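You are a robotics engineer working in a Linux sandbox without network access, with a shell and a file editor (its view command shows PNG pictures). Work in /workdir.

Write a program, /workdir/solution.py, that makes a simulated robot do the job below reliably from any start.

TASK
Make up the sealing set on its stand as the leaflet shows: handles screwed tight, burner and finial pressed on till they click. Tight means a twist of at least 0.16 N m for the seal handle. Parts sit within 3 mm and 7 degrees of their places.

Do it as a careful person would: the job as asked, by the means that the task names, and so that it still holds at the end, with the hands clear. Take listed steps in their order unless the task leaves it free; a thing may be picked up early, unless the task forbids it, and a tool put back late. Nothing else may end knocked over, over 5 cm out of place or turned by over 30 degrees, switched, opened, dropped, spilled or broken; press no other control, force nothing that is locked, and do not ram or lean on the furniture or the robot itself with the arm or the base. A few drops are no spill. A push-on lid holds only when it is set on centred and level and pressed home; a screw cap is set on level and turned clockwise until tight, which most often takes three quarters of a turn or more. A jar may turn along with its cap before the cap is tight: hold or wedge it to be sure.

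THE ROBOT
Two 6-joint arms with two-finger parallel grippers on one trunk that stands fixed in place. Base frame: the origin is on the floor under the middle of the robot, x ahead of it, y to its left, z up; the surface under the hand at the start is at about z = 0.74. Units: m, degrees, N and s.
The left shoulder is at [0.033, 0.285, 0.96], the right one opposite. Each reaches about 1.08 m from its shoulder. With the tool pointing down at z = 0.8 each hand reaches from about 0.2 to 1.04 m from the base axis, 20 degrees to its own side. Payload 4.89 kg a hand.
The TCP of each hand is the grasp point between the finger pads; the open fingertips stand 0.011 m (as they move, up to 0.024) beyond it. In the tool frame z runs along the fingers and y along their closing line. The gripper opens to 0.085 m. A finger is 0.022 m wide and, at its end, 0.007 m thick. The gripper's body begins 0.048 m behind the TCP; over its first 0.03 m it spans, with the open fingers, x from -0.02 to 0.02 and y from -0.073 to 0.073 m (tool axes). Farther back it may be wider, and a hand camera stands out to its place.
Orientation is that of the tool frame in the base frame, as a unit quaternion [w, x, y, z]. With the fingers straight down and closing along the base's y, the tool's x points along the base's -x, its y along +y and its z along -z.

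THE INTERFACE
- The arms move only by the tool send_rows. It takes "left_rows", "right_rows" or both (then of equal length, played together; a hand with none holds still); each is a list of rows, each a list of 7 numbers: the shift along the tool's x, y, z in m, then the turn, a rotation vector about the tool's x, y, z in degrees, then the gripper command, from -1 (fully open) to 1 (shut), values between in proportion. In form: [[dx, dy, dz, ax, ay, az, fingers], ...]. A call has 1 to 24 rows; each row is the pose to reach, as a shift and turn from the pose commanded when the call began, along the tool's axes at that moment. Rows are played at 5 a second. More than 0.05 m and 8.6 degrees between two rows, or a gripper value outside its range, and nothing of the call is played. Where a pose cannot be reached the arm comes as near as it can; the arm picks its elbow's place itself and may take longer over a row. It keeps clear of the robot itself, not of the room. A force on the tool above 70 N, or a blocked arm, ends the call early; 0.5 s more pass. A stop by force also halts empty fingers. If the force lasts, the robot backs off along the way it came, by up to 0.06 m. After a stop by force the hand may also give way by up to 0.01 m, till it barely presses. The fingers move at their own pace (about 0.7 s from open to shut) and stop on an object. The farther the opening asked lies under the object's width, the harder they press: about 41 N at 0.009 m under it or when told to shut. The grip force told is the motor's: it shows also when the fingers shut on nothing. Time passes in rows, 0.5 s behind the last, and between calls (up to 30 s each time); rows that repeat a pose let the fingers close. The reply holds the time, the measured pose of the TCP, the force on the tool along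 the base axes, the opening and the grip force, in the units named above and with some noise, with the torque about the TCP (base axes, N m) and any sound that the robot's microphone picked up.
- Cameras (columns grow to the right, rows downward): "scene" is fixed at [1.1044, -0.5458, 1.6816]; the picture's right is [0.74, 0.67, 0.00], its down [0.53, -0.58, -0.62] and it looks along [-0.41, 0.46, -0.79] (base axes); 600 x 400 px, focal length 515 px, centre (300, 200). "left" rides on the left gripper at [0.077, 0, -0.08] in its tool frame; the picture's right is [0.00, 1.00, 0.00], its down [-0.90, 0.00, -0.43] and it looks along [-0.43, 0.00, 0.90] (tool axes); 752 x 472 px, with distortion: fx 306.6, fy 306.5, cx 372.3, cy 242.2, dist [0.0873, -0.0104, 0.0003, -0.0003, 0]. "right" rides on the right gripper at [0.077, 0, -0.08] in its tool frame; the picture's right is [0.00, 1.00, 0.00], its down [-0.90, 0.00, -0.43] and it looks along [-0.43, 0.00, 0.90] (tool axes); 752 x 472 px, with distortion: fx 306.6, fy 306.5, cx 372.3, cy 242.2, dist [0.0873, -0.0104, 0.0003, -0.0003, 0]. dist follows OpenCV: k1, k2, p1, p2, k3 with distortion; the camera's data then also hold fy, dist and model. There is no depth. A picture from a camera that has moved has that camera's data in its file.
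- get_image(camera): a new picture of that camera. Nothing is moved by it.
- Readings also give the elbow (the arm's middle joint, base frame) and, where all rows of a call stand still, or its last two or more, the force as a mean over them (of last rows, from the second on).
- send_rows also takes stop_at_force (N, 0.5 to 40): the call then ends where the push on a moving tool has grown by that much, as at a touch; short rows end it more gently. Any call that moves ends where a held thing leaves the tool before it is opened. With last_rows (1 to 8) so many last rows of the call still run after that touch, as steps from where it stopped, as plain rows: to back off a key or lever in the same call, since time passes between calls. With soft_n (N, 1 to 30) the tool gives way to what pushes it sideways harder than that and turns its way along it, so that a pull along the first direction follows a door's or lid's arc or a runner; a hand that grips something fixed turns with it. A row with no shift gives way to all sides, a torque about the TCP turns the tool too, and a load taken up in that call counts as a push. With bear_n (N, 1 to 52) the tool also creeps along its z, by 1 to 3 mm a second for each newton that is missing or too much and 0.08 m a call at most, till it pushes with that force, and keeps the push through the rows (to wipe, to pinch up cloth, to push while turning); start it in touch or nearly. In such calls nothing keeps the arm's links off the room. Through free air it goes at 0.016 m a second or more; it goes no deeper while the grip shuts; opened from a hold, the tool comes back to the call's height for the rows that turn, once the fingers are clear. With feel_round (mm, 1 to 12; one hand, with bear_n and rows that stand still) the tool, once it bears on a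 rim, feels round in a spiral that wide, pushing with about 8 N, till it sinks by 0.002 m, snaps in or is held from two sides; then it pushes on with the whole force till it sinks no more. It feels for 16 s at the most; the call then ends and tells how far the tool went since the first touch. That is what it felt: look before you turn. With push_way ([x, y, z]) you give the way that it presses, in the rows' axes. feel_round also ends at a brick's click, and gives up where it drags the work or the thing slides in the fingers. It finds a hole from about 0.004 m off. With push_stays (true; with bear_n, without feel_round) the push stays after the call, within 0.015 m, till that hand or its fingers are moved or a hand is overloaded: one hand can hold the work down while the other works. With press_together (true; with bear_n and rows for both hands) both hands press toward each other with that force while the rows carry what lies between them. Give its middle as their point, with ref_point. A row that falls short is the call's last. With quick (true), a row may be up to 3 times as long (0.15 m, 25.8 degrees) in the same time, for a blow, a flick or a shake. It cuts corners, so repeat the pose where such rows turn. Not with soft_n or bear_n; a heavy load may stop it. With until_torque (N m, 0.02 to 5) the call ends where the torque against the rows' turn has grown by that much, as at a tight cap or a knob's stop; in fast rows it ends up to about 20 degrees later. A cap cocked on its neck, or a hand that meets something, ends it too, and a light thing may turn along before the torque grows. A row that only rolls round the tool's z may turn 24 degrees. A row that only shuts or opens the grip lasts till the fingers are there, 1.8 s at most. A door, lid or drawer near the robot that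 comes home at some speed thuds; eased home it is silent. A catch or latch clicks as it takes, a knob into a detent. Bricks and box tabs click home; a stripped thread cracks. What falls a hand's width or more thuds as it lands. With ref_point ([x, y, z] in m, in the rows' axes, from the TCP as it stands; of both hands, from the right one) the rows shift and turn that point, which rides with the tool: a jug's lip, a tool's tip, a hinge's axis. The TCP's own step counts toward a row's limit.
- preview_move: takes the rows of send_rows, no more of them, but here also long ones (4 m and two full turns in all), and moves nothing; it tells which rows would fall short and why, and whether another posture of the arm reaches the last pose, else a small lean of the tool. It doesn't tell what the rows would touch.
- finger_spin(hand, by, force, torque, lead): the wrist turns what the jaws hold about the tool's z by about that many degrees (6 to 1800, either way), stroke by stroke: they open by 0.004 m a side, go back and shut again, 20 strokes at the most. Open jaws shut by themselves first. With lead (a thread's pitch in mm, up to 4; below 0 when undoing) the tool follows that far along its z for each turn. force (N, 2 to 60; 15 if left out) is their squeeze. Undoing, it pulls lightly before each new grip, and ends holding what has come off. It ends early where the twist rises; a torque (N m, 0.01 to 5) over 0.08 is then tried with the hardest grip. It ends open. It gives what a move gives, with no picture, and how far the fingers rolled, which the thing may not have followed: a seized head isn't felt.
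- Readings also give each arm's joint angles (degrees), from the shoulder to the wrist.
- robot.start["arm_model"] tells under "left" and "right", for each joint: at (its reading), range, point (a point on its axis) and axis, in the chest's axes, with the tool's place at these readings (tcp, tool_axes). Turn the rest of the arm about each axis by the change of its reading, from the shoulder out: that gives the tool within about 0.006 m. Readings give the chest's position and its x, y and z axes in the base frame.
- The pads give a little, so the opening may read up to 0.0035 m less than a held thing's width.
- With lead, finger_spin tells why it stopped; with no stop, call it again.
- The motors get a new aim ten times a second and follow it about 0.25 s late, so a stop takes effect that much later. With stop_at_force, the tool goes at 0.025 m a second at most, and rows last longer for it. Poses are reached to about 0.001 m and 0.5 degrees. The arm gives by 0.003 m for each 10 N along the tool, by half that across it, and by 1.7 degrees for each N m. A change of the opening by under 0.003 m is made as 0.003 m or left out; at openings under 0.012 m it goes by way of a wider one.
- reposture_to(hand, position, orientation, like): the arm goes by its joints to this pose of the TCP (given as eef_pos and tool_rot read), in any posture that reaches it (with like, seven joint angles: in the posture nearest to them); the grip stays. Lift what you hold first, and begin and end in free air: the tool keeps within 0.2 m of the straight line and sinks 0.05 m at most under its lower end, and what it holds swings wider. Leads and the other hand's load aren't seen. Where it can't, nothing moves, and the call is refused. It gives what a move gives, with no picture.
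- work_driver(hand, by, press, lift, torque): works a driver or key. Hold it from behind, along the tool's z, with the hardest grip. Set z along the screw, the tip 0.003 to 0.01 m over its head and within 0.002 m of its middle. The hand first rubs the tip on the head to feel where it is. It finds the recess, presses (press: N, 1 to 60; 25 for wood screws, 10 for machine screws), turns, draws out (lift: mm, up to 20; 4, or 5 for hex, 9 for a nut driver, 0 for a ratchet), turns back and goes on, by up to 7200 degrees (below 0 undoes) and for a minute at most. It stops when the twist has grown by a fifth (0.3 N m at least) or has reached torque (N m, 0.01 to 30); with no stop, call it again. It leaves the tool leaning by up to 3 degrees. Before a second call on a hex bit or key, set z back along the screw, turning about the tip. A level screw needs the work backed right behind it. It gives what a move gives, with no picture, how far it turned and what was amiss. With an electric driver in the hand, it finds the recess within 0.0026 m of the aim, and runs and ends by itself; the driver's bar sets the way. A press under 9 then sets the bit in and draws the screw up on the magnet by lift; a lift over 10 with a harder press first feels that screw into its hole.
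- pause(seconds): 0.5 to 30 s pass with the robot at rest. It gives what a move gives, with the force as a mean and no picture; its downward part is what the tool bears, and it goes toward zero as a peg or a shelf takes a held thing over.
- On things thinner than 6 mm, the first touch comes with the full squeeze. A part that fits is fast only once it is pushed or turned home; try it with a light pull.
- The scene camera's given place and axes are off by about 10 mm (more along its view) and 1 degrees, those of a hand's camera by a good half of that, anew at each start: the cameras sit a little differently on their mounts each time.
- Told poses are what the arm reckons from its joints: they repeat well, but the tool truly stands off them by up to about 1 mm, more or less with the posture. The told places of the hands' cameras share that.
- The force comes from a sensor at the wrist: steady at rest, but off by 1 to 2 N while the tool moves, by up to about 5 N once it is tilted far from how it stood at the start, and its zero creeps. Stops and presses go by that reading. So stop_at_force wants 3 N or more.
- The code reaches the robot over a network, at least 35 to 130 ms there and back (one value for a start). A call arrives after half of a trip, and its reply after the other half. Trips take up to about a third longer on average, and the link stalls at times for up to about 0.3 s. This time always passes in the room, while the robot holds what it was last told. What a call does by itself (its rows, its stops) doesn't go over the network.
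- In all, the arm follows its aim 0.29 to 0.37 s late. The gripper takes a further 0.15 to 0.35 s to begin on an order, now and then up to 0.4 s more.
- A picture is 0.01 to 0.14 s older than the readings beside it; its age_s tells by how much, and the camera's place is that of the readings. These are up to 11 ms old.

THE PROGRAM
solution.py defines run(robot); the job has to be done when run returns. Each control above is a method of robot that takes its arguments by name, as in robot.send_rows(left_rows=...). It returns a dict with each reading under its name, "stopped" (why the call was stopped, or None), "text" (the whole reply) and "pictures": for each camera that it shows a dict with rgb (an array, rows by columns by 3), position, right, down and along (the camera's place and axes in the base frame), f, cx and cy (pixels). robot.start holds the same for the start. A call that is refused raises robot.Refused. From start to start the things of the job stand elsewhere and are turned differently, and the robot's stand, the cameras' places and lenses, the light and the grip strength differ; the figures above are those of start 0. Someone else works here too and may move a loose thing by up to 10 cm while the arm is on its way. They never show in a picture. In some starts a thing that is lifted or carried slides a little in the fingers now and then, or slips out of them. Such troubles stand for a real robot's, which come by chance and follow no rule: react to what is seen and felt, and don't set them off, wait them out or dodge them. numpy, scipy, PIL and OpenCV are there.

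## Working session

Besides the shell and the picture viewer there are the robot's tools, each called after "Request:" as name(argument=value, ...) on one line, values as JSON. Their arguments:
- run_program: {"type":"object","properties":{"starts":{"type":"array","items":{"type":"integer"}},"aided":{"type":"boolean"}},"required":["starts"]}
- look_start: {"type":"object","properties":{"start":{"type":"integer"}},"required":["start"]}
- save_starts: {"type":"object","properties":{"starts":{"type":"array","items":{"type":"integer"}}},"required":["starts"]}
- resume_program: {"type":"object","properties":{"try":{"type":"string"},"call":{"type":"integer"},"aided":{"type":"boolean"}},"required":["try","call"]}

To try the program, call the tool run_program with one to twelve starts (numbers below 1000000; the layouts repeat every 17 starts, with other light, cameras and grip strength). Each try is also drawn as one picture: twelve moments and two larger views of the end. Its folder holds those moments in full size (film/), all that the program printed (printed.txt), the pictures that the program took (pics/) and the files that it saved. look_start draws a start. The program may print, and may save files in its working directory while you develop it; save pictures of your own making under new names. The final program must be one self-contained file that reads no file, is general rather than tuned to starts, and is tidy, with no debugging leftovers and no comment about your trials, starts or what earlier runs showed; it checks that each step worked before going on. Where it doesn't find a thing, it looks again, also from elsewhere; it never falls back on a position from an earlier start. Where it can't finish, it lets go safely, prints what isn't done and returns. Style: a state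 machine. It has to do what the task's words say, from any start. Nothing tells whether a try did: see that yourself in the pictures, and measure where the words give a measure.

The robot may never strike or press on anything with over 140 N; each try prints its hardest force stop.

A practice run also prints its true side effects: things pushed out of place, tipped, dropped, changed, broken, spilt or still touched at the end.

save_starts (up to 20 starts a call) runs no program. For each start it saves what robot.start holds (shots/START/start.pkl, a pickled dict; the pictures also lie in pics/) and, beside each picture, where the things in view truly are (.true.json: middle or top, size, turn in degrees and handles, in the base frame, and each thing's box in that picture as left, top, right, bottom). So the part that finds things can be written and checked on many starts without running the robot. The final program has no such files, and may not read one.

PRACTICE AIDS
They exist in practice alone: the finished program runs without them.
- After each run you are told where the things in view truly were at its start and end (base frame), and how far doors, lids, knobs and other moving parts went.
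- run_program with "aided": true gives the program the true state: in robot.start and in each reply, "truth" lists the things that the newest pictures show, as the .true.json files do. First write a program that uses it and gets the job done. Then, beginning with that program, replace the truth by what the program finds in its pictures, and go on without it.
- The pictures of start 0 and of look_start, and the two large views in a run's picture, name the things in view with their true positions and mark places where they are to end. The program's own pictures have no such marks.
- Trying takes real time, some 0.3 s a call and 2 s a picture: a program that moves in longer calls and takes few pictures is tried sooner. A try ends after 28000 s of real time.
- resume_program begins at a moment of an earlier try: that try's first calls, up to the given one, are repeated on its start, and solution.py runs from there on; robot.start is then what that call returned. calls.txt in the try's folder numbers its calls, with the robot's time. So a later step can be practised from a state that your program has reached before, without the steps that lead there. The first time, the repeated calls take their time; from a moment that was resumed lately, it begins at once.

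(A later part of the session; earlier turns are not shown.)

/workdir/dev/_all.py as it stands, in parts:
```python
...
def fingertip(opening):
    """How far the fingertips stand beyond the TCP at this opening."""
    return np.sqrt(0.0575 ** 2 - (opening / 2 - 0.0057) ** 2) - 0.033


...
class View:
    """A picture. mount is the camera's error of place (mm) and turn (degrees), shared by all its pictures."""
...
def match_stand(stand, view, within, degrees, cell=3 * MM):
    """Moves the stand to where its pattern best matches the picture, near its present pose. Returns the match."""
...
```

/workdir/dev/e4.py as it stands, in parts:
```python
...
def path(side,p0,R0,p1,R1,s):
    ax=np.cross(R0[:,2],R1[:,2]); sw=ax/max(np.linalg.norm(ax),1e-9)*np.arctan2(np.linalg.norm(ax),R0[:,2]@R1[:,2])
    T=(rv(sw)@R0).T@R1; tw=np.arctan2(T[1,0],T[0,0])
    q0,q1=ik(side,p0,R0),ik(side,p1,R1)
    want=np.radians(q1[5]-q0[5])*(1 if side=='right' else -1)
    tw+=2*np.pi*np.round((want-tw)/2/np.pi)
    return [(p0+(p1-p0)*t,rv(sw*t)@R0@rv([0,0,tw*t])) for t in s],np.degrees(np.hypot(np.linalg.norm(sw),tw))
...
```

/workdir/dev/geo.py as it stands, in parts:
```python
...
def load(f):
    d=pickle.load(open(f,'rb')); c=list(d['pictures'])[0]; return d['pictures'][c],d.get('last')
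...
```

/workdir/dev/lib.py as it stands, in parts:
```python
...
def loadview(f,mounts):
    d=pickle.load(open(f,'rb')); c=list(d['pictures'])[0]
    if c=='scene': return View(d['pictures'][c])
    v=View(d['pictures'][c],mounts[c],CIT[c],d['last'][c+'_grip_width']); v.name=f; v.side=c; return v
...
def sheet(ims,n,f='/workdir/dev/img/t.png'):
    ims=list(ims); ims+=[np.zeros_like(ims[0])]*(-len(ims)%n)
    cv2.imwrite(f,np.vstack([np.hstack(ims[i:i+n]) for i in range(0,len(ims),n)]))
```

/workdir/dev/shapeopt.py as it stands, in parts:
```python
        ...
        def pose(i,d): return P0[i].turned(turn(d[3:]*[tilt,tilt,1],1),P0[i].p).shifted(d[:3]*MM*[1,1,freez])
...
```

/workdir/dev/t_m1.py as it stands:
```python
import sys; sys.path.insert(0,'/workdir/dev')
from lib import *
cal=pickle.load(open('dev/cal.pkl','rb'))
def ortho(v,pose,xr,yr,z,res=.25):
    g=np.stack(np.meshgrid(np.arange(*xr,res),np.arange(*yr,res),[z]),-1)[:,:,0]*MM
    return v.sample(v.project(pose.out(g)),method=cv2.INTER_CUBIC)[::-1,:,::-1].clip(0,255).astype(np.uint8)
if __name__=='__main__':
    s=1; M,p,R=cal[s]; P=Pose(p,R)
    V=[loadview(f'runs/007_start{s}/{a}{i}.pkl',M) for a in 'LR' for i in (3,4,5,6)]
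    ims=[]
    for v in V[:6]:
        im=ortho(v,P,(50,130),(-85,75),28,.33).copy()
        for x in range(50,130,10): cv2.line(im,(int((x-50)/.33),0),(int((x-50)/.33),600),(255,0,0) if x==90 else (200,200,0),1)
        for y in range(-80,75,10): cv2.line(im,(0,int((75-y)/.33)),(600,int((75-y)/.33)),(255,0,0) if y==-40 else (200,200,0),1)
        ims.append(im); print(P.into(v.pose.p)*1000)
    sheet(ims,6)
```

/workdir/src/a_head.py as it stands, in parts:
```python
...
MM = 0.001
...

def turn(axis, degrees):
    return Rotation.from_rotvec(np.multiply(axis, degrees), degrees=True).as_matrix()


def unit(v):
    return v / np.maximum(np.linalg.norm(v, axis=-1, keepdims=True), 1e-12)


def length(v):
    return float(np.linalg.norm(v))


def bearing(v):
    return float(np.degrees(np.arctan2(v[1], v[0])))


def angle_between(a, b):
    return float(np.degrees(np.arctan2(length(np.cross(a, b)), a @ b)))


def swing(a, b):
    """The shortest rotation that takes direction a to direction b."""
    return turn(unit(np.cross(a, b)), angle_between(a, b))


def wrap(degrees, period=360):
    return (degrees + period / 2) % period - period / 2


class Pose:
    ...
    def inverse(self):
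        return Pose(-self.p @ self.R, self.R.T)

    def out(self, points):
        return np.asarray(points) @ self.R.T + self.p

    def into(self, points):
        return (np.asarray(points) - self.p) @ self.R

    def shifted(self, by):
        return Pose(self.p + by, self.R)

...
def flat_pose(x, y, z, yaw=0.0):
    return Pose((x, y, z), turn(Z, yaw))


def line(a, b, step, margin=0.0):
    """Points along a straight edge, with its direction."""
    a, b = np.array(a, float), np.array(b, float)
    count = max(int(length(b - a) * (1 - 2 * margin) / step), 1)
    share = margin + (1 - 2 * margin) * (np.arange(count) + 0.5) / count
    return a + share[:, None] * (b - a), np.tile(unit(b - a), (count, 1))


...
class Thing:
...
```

View /workdir/dev/img/t.png

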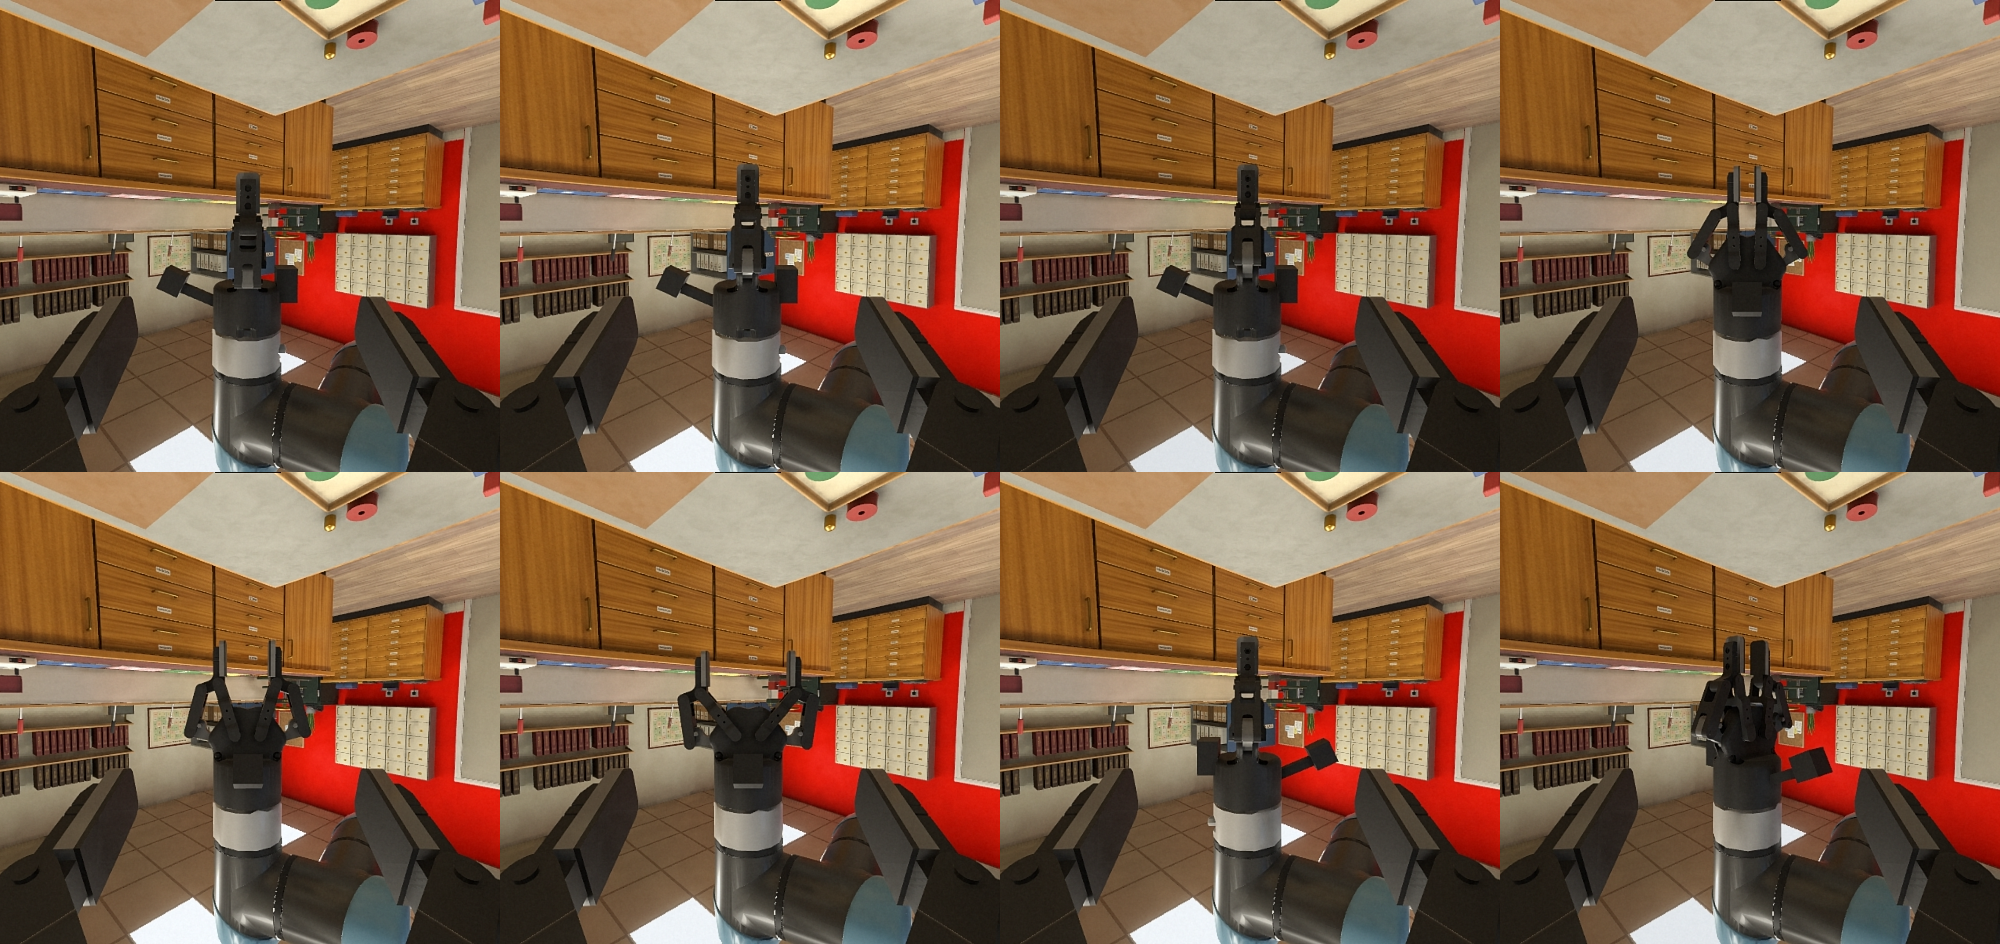

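View /workdir/runs/008_start1/film.png

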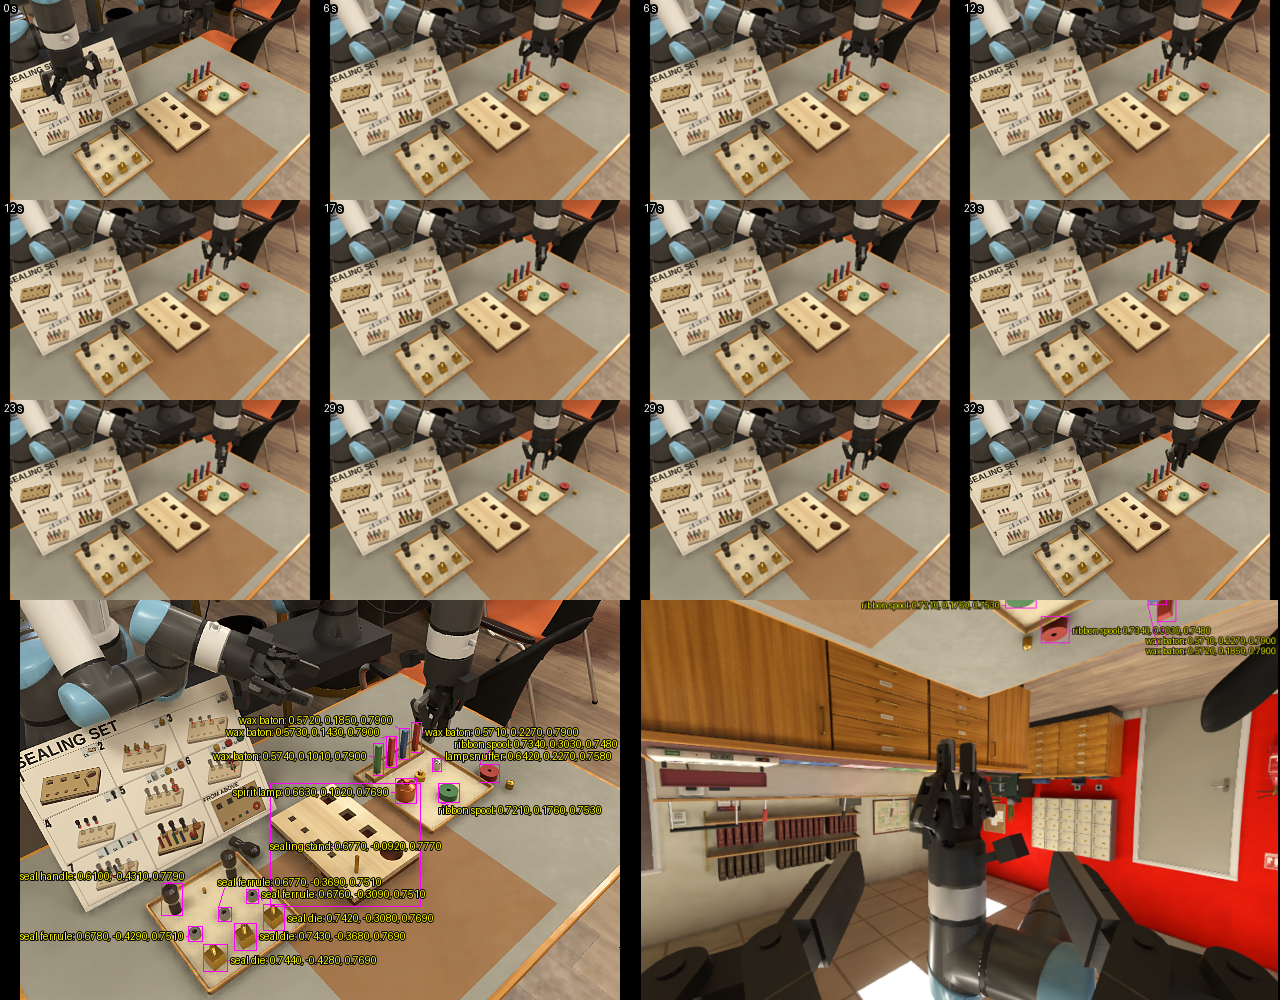

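```bash
cd /workdir; cat > dev/t_m3.py <<'E'
import sys; sys.path.insert(0,'/workdir/dev')
from t_m1 import *
M=cal[1][0]; ims=[]
for k,pl in ((2,'x'),(3,'y'),(4,'y'),(5,'y')):
    f=f'runs/008_start1/G{k}.pkl'; v=loadview(f,M); d=pickle.load(open(f,'rb'))['last']
    q=d['left_tool_rot']; T=Pose(d['left_eef_pos'],Rotation.from_quat([*q[1:],q[0]]).as_matrix())
    print(T.into(v.pose.p)*1000,d['left_grip_width'])
    R=np.c_[X,-Z,Y] if pl=='x' else np.c_[Y,-Z,-X]
    res=.4; x0,x1=(-70,110) if pl=='x' else (-90,90)
    im=ortho(v,T@Pose(R=R),(x0,x1),(-40,300),0,res)
    im=(255*(im/255.)**.55).astype(np.uint8).copy()
    for x in range(x0,x1,10): cv2.line(im,(int((x-x0)/res),0),(int((x-x0)/res),2000),(255,0,0) if x%50==0 else (200,200,0),1)
    for y in range(-40,300,10): cv2.line(im,(0,int((300-y)/res)),(600,int((300-y)/res)),(255,0,0) if y%50==0 else (200,200,0),1)
    ims.append(im)
sheet(ims,4)
E
python dev/t_m3.py; python - <<'E'
import pickle
d=pickle.load(open('/workdir/shots/1/start.pkl','rb'))
print(d['arm_model']['right'])
E
```

```text
[  1.89 335.28 -32.97] 0.0157
[335.15   0.28 -33.49] 0.0157
[335.21  -2.78 -33.48] 0.0456
[334.95  -0.64 -33.68] 0.0851
{'at': [-12.47, 14.81, 0.0, 81.42, 96.23, 90.02, -12.42], 'range': [[-170.0, 170.0], [-95.0, 112.0], [0.0, 0.0], [2.0, 164.0], [-66.0, 273.0], [-170.0, 170.0], [-175.0, 175.0]], 'point': [[0.06, -0.42, 0.0], [0.0898, -0.2853, 0.0], [0.0898, -0.2853, 0.0], [0.1676, -0.4366, 0.4109], [0.5481, -0.5208, 0.3683], [0.5755, -0.3968, 0.3683], [0.6731, -0.4184, 0.2683]], 'axis': [[0.0, 0.0, 1.0], [0.216, 0.9764, 0.0], [0.0, 0.0, 0.0], [0.216, 0.9764, 0.0], [-0.216, -0.9764, 0.0], [-0.9764, 0.216, 0.0], [-0.0001, -0.0004, -1.0]], 'slides': [False, False, False, False, False, False, False], 'tcp': [0.6731, -0.4185, 0.1263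], 'tool_axes': [[-1.0, 0.0009, 0.0001], [0.0009, 1.0, -0.0004], [-0.0001, -0.0004, -1.0]]}
```

View /workdir/dev/img/t.png

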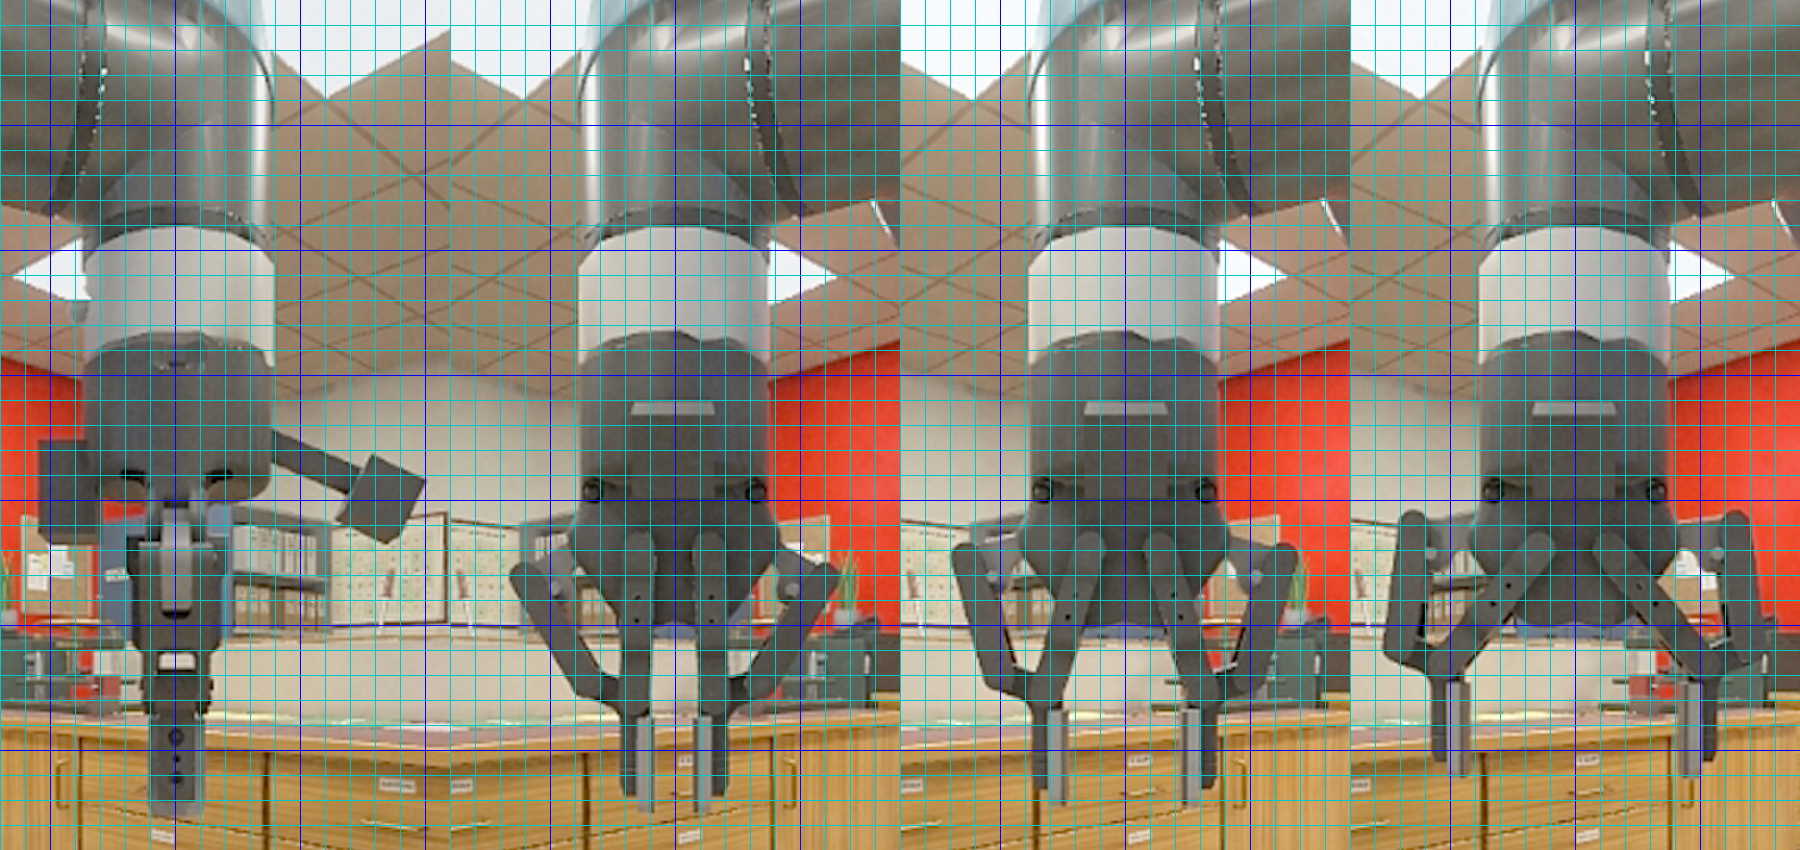

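```bash
cd /workdir
cat > dev/t_m4.py <<'E'
import sys; sys.path.insert(0,'/workdir/dev')
from t_m1 import *
s=1; M,p,R=cal[s]; S=Thing('stand',Pose(p,R))
sc=loadview(f'runs/007_start{s}/S.pkl',M)
st=S.at(S.pose); match_stand(st,sc,.05,6); print(fit(st,[sc],[],(15,15,15),(1,1,1),(4,3,2,1.5)))
D=S.pose@st.pose.inverse(); sc.pose=D@sc.pose; print(D.p,st.pose.p-S.pose.p)
V=[loadview(f'runs/007_start{s}/R{i}.pkl',M) for i in range(3)]
P=Pose((0.535,-0.38,0.74),turn(Z,91)@turn(X,60))
ims=[]
for v in [sc]+V[1:]:
    res=.8;x0,x1=-250,250
    im=ortho(v,P,(x0,x1),(-40,340),0,res).copy()
    for x in range(x0,x1,50): cv2.line(im,(int((x-x0)/res),0),(int((x-x0)/res),2000),(255,0,0) if x==0 else (200,200,0),1)
    for y in range(0,340,50): cv2.line(im,(0,int((340-y)/res)),(900,int((340-y)/res)),(255,0,0) if y==0 else (200,200,0),1)
    ims.append(im)
sheet(ims,3)
E
python dev/t_m4.py
```

```text
(1.0, 366)
[-0.   -0.01  0.  ] [ 0.  0. -0.]
```

View /workdir/dev/img/t.png

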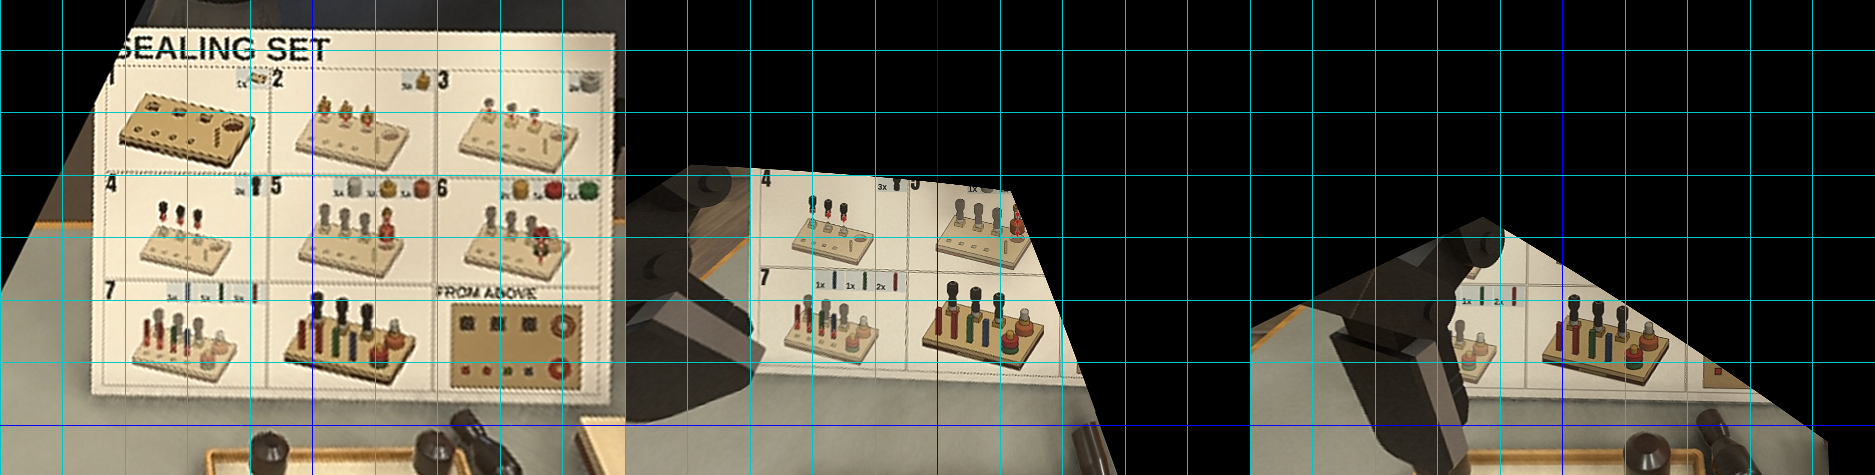

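```bash
cd /workdir; cat > dev/t_m5.py <<'E'
import sys; sys.path.insert(0,'/workdir/dev')
from t_m1 import *
s=1; M,p,R=cal[s]
def grid(im,x0,x1,y0,y1,res,st=10):
    im=im.copy()
    o=im.copy()
    for x in range(x0,x1,st): cv2.line(o,(int((x-x0)/res),0),(int((x-x0)/res),2000),(255,0,0) if x%50==0 else (200,200,0),1)
    for y in range(y0,y1,st): cv2.line(o,(0,int((y1-y)/res)),(2000,int((y1-y)/res)),(255,0,0) if y%50==0 else (200,200,0),1)
    return cv2.addWeighted(im,.6,o,.4,0)
if __name__=='__main__':
  ims=[]
  for a,c in (('L',(0.652,0.165)),('R',(0.677,-0.369))):
    for i in range(3):
        v=loadview(f'runs/007_start{s}/{a}{i}.pkl',M); P=flat_pose(*c,.74,1)
        print(P.into(v.pose.p)*1000)
        ims.append(grid(ortho(v,P,(-130,130),(-120,120),14,.42),-130,130,-120,120,.42))
  sheet(ims,3)
E
python dev/t_m5.py
```

```text
[-90.64  54.51 364.28]
[-82.18 -52.67 305.97]
[120.53 -51.76 286.88]
[-110.42  -32.13  363.73]
[-105.27   69.58  305.03]
[ 95.03  61.91 285.53]
```

View /workdir/dev/img/t.png

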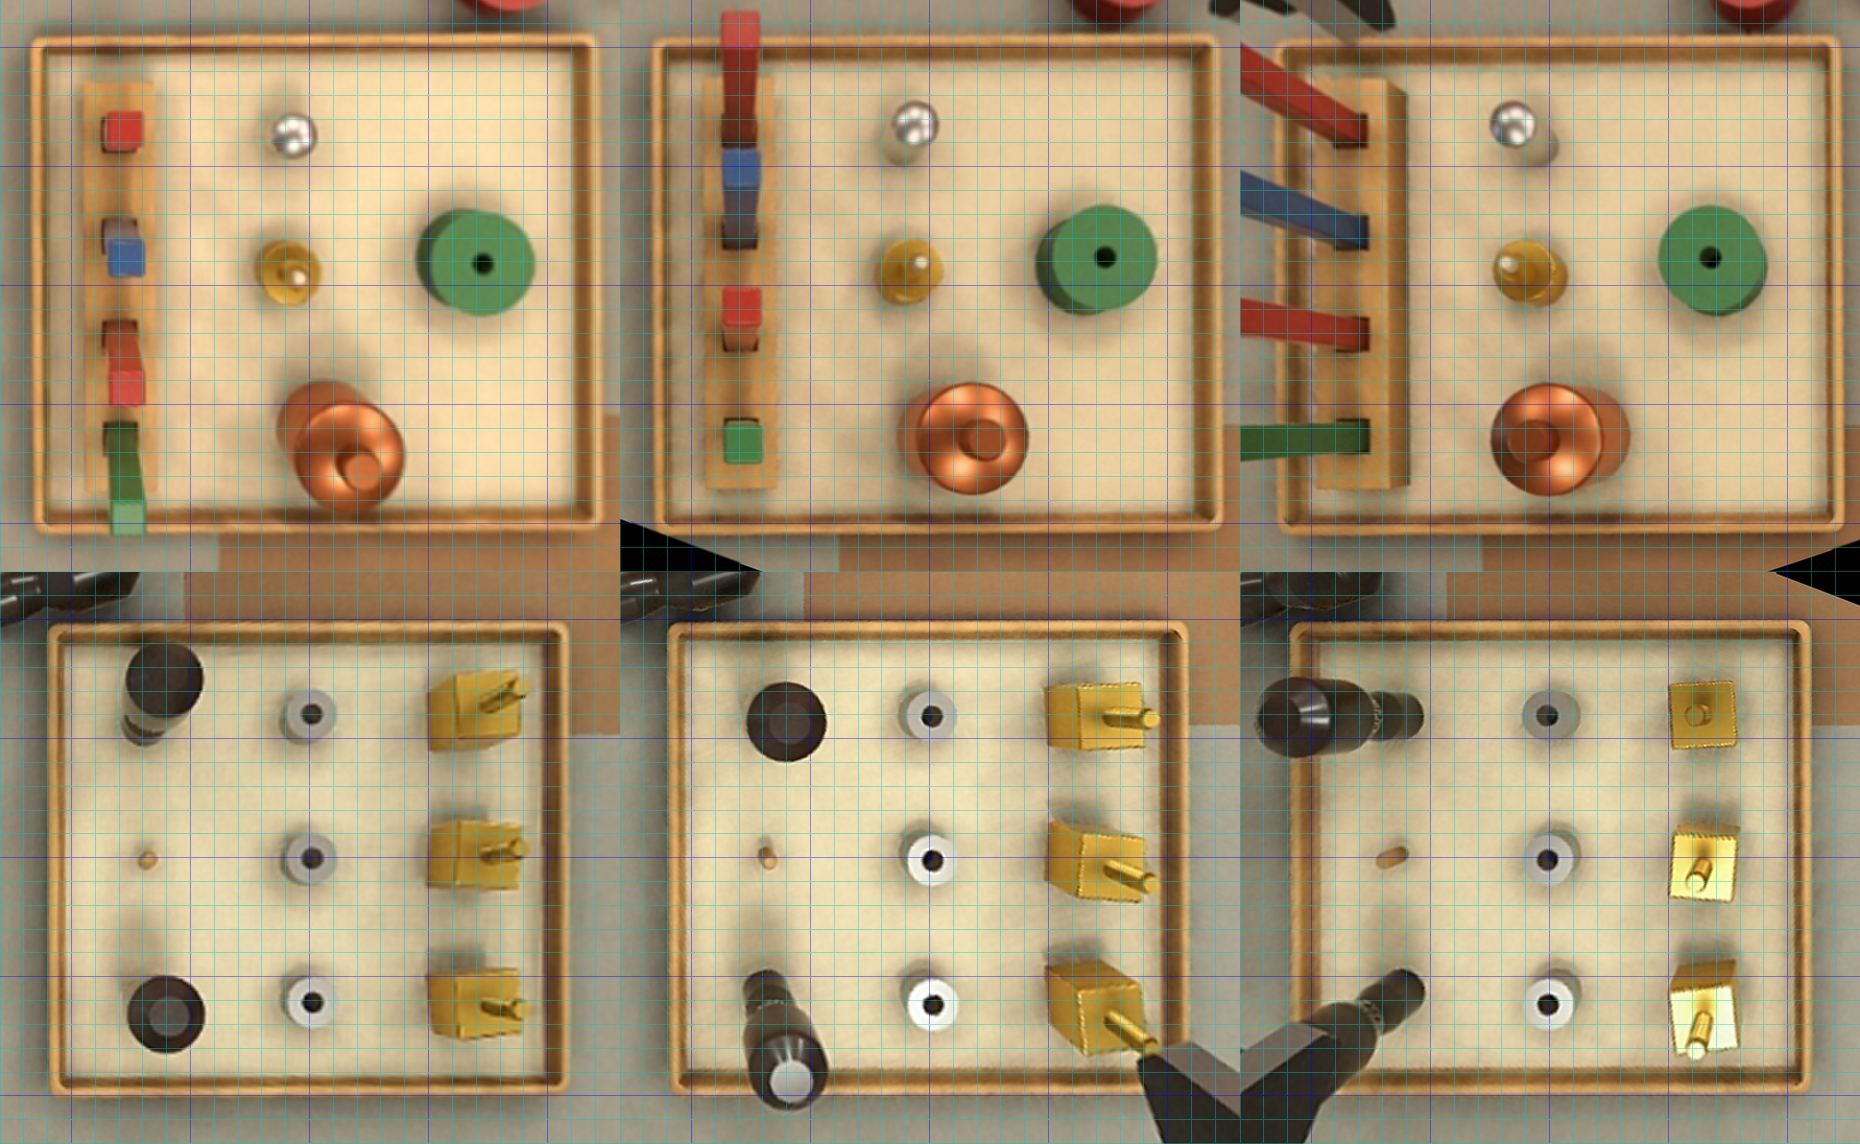

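```bash
cd /workdir
cat > src/d_arm.py <<'E'


# ---------------------------------------------------------------- the arms

JOINT_LIMITS = np.array([(-100, 100), (-60, 105), (15, 158), (-20, 215), (25, 155), (-171, 171)])
CAMERA_IN_TOOL = {'left': Pose((0.0771, 0.0005, -0.0783), CAMERA_AXES),
                  'right': Pose((0.0773, -0.0005, -0.0797), CAMERA_AXES)}
DOWN = np.diag([-1.0, 1, -1])
SHUT = 0.0


class Trouble(Exception):
    """A step did not work out; the state machine decides how to go on."""


def tool_axes(yaw, pitch=0.0):
    return turn(Z, yaw) @ DOWN @ turn(Y, pitch)


def posture(side, tool):
    """The arm's joint angles and the middles of its joints from the hand to the shoulder; None if out of reach."""
    mirror = np.array([1, 1 if side == 'right' else -1, 1])
    base = np.array([0.06, -0.42, 0.96])
    x, z = tool.R[:, 0] * mirror, tool.R[:, 2] * mirror
    wrist = tool.p * mirror - 0.242 * z - base
    if length(wrist[:2]) < 0.2:
        return None
    pan = np.arctan2(wrist[1], wrist[0]) - np.arcsin(0.134 / length(wrist[:2]))
    ahead, aside = np.array([[np.cos(pan), np.sin(pan), 0], [-np.sin(pan), np.cos(pan), 0]])
    link = unit(cross(z, aside))
    knuckle = wrist - 0.1 * link
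    bend = ((knuckle @ ahead) ** 2 + knuckle[2] ** 2 - 0.425 ** 2 - 0.392 ** 2) / (2 * 0.425 * 0.392)
    if abs(bend) > 1:
        return None
    elbow = np.arccos(bend)
    lift = np.arctan2(knuckle @ ahead, knuckle[2]) - np.arctan2(0.392 * np.sin(elbow), 0.425 + 0.392 * bend)
    angles = np.degrees([pan, lift, elbow, lift + elbow + np.pi / 2 - np.arctan2(link @ ahead, link[2]),
                         np.arccos(z @ aside), np.arctan2(cross(x, link) @ z, -link @ x)])
    if (angles < JOINT_LIMITS[:, 0]).any() or (angles > JOINT_LIMITS[:, 1]).any():
        return None
    elbow_at = 0.425 * (np.sin(lift) * ahead + np.cos(lift) * Z)
    joints = np.array([wrist + 0.11 * z, wrist, knuckle, knuckle - 0.14 * aside, elbow_at])
    return angles, (joints + base) * mirror


def between(side, start, goal):
    """A function from 0..1 to the poses on the straight way, twisting round the way that the wrist allows, and the
    way's length and turn."""
    axis, tilt = unit(cross(start.R[:, 2], goal.R[:, 2])), angle_between(start.R[:, 2], goal.R[:, 2])
    twist = bearing(((turn(axis, tilt) @ start.R).T @ goal.R)[:, 0])
    ends = [posture(side, pose) for pose in (start, goal)]
    if None not in ends:
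        wanted = (ends[1][0][5] - ends[0][0][5]) * (1 if side == 'right' else -1)
        twist = wanted + wrap(twist - wanted)

    def at(share):
        return Pose(start.p + share * (goal.p - start.p), turn(axis, tilt * share) @ start.R @ turn(Z, twist * share))
    return at, length(goal.p - start.p), float(np.hypot(tilt, twist))


def eased(effort):
    """Shares of a way that takes so many full-speed rows, with a soft start and end."""
    for count in itertools.count(1):
        rows = np.arange(1, count + 1)
        steps = np.minimum(np.minimum(0.5 * rows, 0.22 * rows[::-1] ** 1.4), 1)
        if steps.sum() >= effort:
            return np.cumsum(steps) / steps.sum()


class Hand:
    def __init__(self, robot, side):
        self.robot, self.side = robot, side
        self.mount = np.zeros(6)
        self.asked = OPEN
        self.read(robot.start)

    def read(self, reply):
        side = self.side
        w, x, y, z = reply[side + '_tool_rot']
        self.pose = Pose(reply[side + '_eef_pos'], Rotation.from_quat([x, y, z, w]).as_matrix())
        self.force, self.torque = np.array(reply[side + '_force']), np.array(reply[side + '_ft_torque'])
        self.opening, self.squeeze = reply[side + '_grip_width'], reply[side + '_grip_force']
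        self.text, self.stopped = reply.get('text', ''), reply.get('stopped')

    def play(self, poses, **options):
        """Sends the tool through the poses, one a row. Returns whether it went all the way."""
        fingers = float(np.clip(1 - 2 * self.asked / OPEN, -1, 1))
        start = self.pose
        for first in range(0, len(poses), 24):
            steps = [start.inverse() @ pose for pose in poses[first:first + 24]]
            rows = [[*step.p.tolist(), *Rotation.from_matrix(step.R).as_rotvec(degrees=True).tolist(), fingers]
                    for step in steps]
            self.read(self.robot.send_rows(**{self.side + '_rows': rows}, **options))
            if self.stopped or 'out of reach' in self.text:
                return False
            start = start @ steps[-1]
        return True

    def travel(self, *goals, speed=0.07):
        poses = []
        for start, goal in zip([self.pose, *goals], goals):
            at, distance, degrees = between(self.side, start, goal)
            if distance > 0.05 * MM or degrees > 0.05:
                poses += [at(share) for share in eased(max(distance / speed, degrees / 20))]
        if poses and not self.play(poses + poses[-1:], quick=True):
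            raise Trouble(f'the {self.side} arm was stopped on its way')

    def feel(self, way, newtons, row=5 * MM):
        """Moves by way until something pushes back. Returns whether it did."""
        count = int(np.ceil(length(way) / row))
        return not self.play([self.pose.shifted(way * k / count) for k in range(1, count + 1)], stop_at_force=newtons)

    def rest(self, rows=2, **options):
        return self.play([self.pose] * rows, **options)

    def fingers(self, opening):
        self.asked = opening
        self.rest(1)

    def look(self):
        picture = self.robot.get_image(camera=self.side)['pictures'][self.side]
        return View(picture, self.mount, CAMERA_IN_TOOL[self.side], self.opening)
E
python - <<'E'
s=open('/workdir/src/a_head.py').read()
s=s.replace('''def turn(axis, degrees):
    return Rotation.from_rotvec(np.multiply(axis, degrees), degrees=True).as_matrix()
''','''def turn(axis, degrees):
    return cv2.Rodrigues(np.radians(np.multiply(axis, degrees)))[0]


def cross(a, b):
    return np.array([a[1] * b[2] - a[2] * b[1], a[2] * b[0] - a[0] * b[2], a[0] * b[1] - a[1] * b[0]])
''').replace("length(np.cross(a, b))","length(cross(a, b))").replace("unit(np.cross(a, b))","unit(cross(a, b))")
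open('/workdir/src/a_head.py','w').write(s)
E
cat > dev/rec.py <<'E'


# ---- dev recorder
import pickle, time
np.set_printoptions(precision=2, suppress=True, linewidth=200)
LOG = open('log.txt', 'w')
def log(*a): print(*a, file=LOG, flush=True)
class Rec:
    def __init__(s, robot):
        s.robot = robot; s.start = robot.start; s.Refused = robot.Refused; s.n = 0; s.last = robot.start
    def __getattr__(s, name):
        def call(**kw):
            r = getattr(s.robot, name)(**kw); s.n += 1
            if name == 'get_image':
                d = dict(r); d['last'] = {k: v for k, v in s.last.items() if k != 'pictures'}
                pickle.dump(d, open(f'v{s.n:03d}.pkl', 'wb')); log(f'#{s.n} picture', kw['camera'])
            elif name != 'preview_move':
                s.last = r
                side = kw.get('hand') or ('left' if 'left_rows' in kw else 'right')
                ex = [l for l in r['text'].split('\n') if not l.startswith(('left_', 'right_', 'chest', 'time_s', 'hardest', 'stops so')) and 'joints allow' not in l]
                o = {k: v for k, v in kw.items() if 'rows' not in k and k != 'hand'}
                log(f"#{s.n} t={r['time_s']} {name[:6]} {side[0]} {len(kw.get(side + '_rows', []))} {o if o != {'quick': True} else 'q'} p={np.array(r[side + '_eef_pos']) * 1000} F={r[side + '_force']} T={r[side + '_ft_torque']} w={r[side + '_grip_width'] * 1000:.1f}/{r[side + '_grip_force']}", *ex)
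            return r
        return call
E
cat > dev/e6.py <<'E'
def run(robot):
    robot = Rec(robot)
    M, p, R = pickle.load(open('/workdir/dev/cal.pkl', 'rb'))[1]
    stand = Thing('stand', Pose(p, R))
    H = Hand(robot, 'right'); H.mount[:] = M['right']
    def tool(at, yaw, tip, w): return Pose(np.array(at) + Z * (tip * MM + fingertip(w * MM)), tool_axes(yaw))
    def job(kind, start, yaw, tip, w, seat, entry, yaw2, off=(0, 0)):
        t = Thing(kind, start)
        H.asked = (w + 10) * MM
        g = tool(t.pose.p, yaw, tip, w)
        H.travel(Pose([*H.pose.p[:2], max(H.pose.p[2], .9)], H.pose.R), Pose([*g.p[:2], .9], g.R), g.shifted(Z * (t.shape.height + 0.01 - tip * MM)))
        v = H.look(); log('fit', fit(t, [v], [], (3, 3, 0), (0, 0, 3 * (kind == 'die'))), (t.pose.p - start.p) * 1000)
        if kind == 'die': yaw = wrap(bearing(t.pose.R[:, 0]) - yaw, 90) + yaw
        g = tool(t.pose.p, yaw, tip, w)
        H.travel(Pose([*g.p[:2], H.pose.p[2]], g.R), g, speed=.03)
        H.fingers(SHUT); H.look()
        held = H.pose.inverse() @ t.pose
        target = tool(stand.pose.out(np.array([*seat, entry]) * MM + [*np.multiply(off, MM), 0]), bearing(R[:, 0]) + yaw2, tip, w)
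        H.travel(Pose([*H.pose.p[:2], .93], H.pose.R), Pose([*target.p[:2], .93], target.R), target.shifted(Z * 4 * MM))
        v = H.look()
        s2 = stand.at(stand.pose); t.pose = v.tool @ held; v.carried = [t]
        log('stand', fit(s2, [v], [], (2, 2, 1), (.2, .2, .5), (3, 2, 1.5)), (s2.pose.p - stand.pose.p) * 1000)
        p0 = t.pose.p; log('inhand', fit(t, [v], [], (1, 1, 0), (0, 0, 0)), (t.pose.p - p0) * 1000)
        err = t.pose.p - s2.pose.out(np.array([*seat, entry]) * MM); log('err', err * 1000)
        H.travel(H.pose.shifted((np.array([*off, 0]) * MM - err) * [1, 1, 0]))
        hit = H.feel(-Z * 0.03, 6); log('depth', (target.p[2] - H.pose.p[2]) * 1000)
        if target.p[2] - H.pose.p[2] < 3 * MM:
            H.look(); H.rest(4, bear_n=10, feel_round=4); log('depth', (target.p[2] - H.pose.p[2]) * 1000)
            H.feel(-Z * 0.03, 6); log('depth', (target.p[2] - H.pose.p[2]) * 1000)
        H.rest(); H.look()
        if kind == 'handle':
            H.read(robot.finger_spin(hand='right', by=720, force=20, torque=0.2, lead=1.5))
            log('depth', (target.p[2] - H.pose.p[2]) * 1000); H.look()
        H.fingers((w + 8) * MM)
        H.travel(H.pose.shifted(Z * .05)); H.look()
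    job('die', flat_pose(.742, -.308, .745, 94), 0, 16, 26, SOCKETS[2], 28, 0)
    job('die', flat_pose(.743, -.368, .745, 86), 0, 16, 26, SOCKETS[1], 28, 0, (1.0, 0))
    job('ferrule', flat_pose(.676, -.309, .745), 0, 2, 21, SOCKETS[2], 14 + 49, 0)
    job('ferrule', flat_pose(.677, -.369, .745), 0, 2, 21, SOCKETS[1], 14 + 49, 0, (1.5, 0))
    job('handle', flat_pose(.6083, -.311, .745), -90, 44, 27, SOCKETS[2], 14 + 49, 0)
E
cat src/*.py dev/rec.py dev/e6.py > solution.py; python -c "import solution"; rm -f log.txt
```

```text
(no output)
```

Request:
run_program(starts=[1])

```text
start 1: the program ran to its end; ended at 166 s after 78 calls; force stops 0; side effects: none; picture: runs/009_start1/film.png
truly, at the start (base frame, m): sealing stand middle [0.677, -0.092, 0.777], turned 0.0 degrees; seal die middle [0.744, -0.428, 0.769], turned 97.0 degrees; seal ferrule middle [0.678, -0.429, 0.751], turned 91.0 degrees; seal die middle [0.743, -0.368, 0.769], turned 86.0 degrees; seal ferrule middle [0.677, -0.369, 0.751], turned 91.0 degrees; seal die middle [0.742, -0.308, 0.769], turned 94.0 degrees; seal ferrule middle [0.676, -0.309, 0.751], turned 91.0 degrees; spirit lamp middle [0.663, 0.102, 0.769], turned 93.0 degrees; lamp snuffer middle [0.642, 0.227, 0.758], turned 91.0 degrees; ribbon spool middle [0.721, 0.176, 0.753], turned 91.0 degrees; ribbon spool middle [0.734, 0.303, 0.748], turned 25.0 degrees; wax baton middle [0.571, 0.227, 0.79], turned 91.0 degrees; wax baton middle [0.573, 0.143, 0.79], turned 91.0 degrees; wax baton middle [0.574, 0.101, 0.79], turned 91.0 degrees; wax baton middle [0.572, 0.185, 0.79], turned 91.0 degrees; seal handle middle [0.61, -0.431, 0.779], turned 91.0 degrees
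truly, at the end (base frame, m): sealing stand middle [0.677, -0.092, 0.777], turned 0.0 degrees; seal die middle [0.744, -0.428, 0.769], turned 97.0 degrees; seal ferrule middle [0.678, -0.429, 0.751], turned 91.0 degrees; seal die middle [0.641, -0.048, 0.778], turned 90.0 degrees; seal ferrule middle [0.642, -0.048, 0.786], turned 91.0 degrees; seal die middle [0.703, -0.047, 0.778], turned 88.0 degrees; seal ferrule middle [0.702, -0.047, 0.786], turned 89.0 degrees; spirit lamp middle [0.663, 0.102, 0.769], turned 93.0 degrees; lamp snuffer middle [0.642, 0.227, 0.758], turned 91.0 degrees; ribbon spool middle [0.721, 0.176, 0.753], turned 91.0 degrees; ribbon spool middle [0.734, 0.303, 0.748], turned 25.0 degrees; wax baton middle [0.571, 0.227, 0.79], turned 91.0 degrees; wax baton middle [0.573, 0.143, 0.79], turned 91.0 degrees; wax baton middle [0.574, 0.101, 0.79], turned 91.0 degrees; wax baton middle [0.572, 0.185, 0.79], turned 91.0 degrees; seal handle middle [0.61, -0.431, 0.779], turned 91.0 degrees
```

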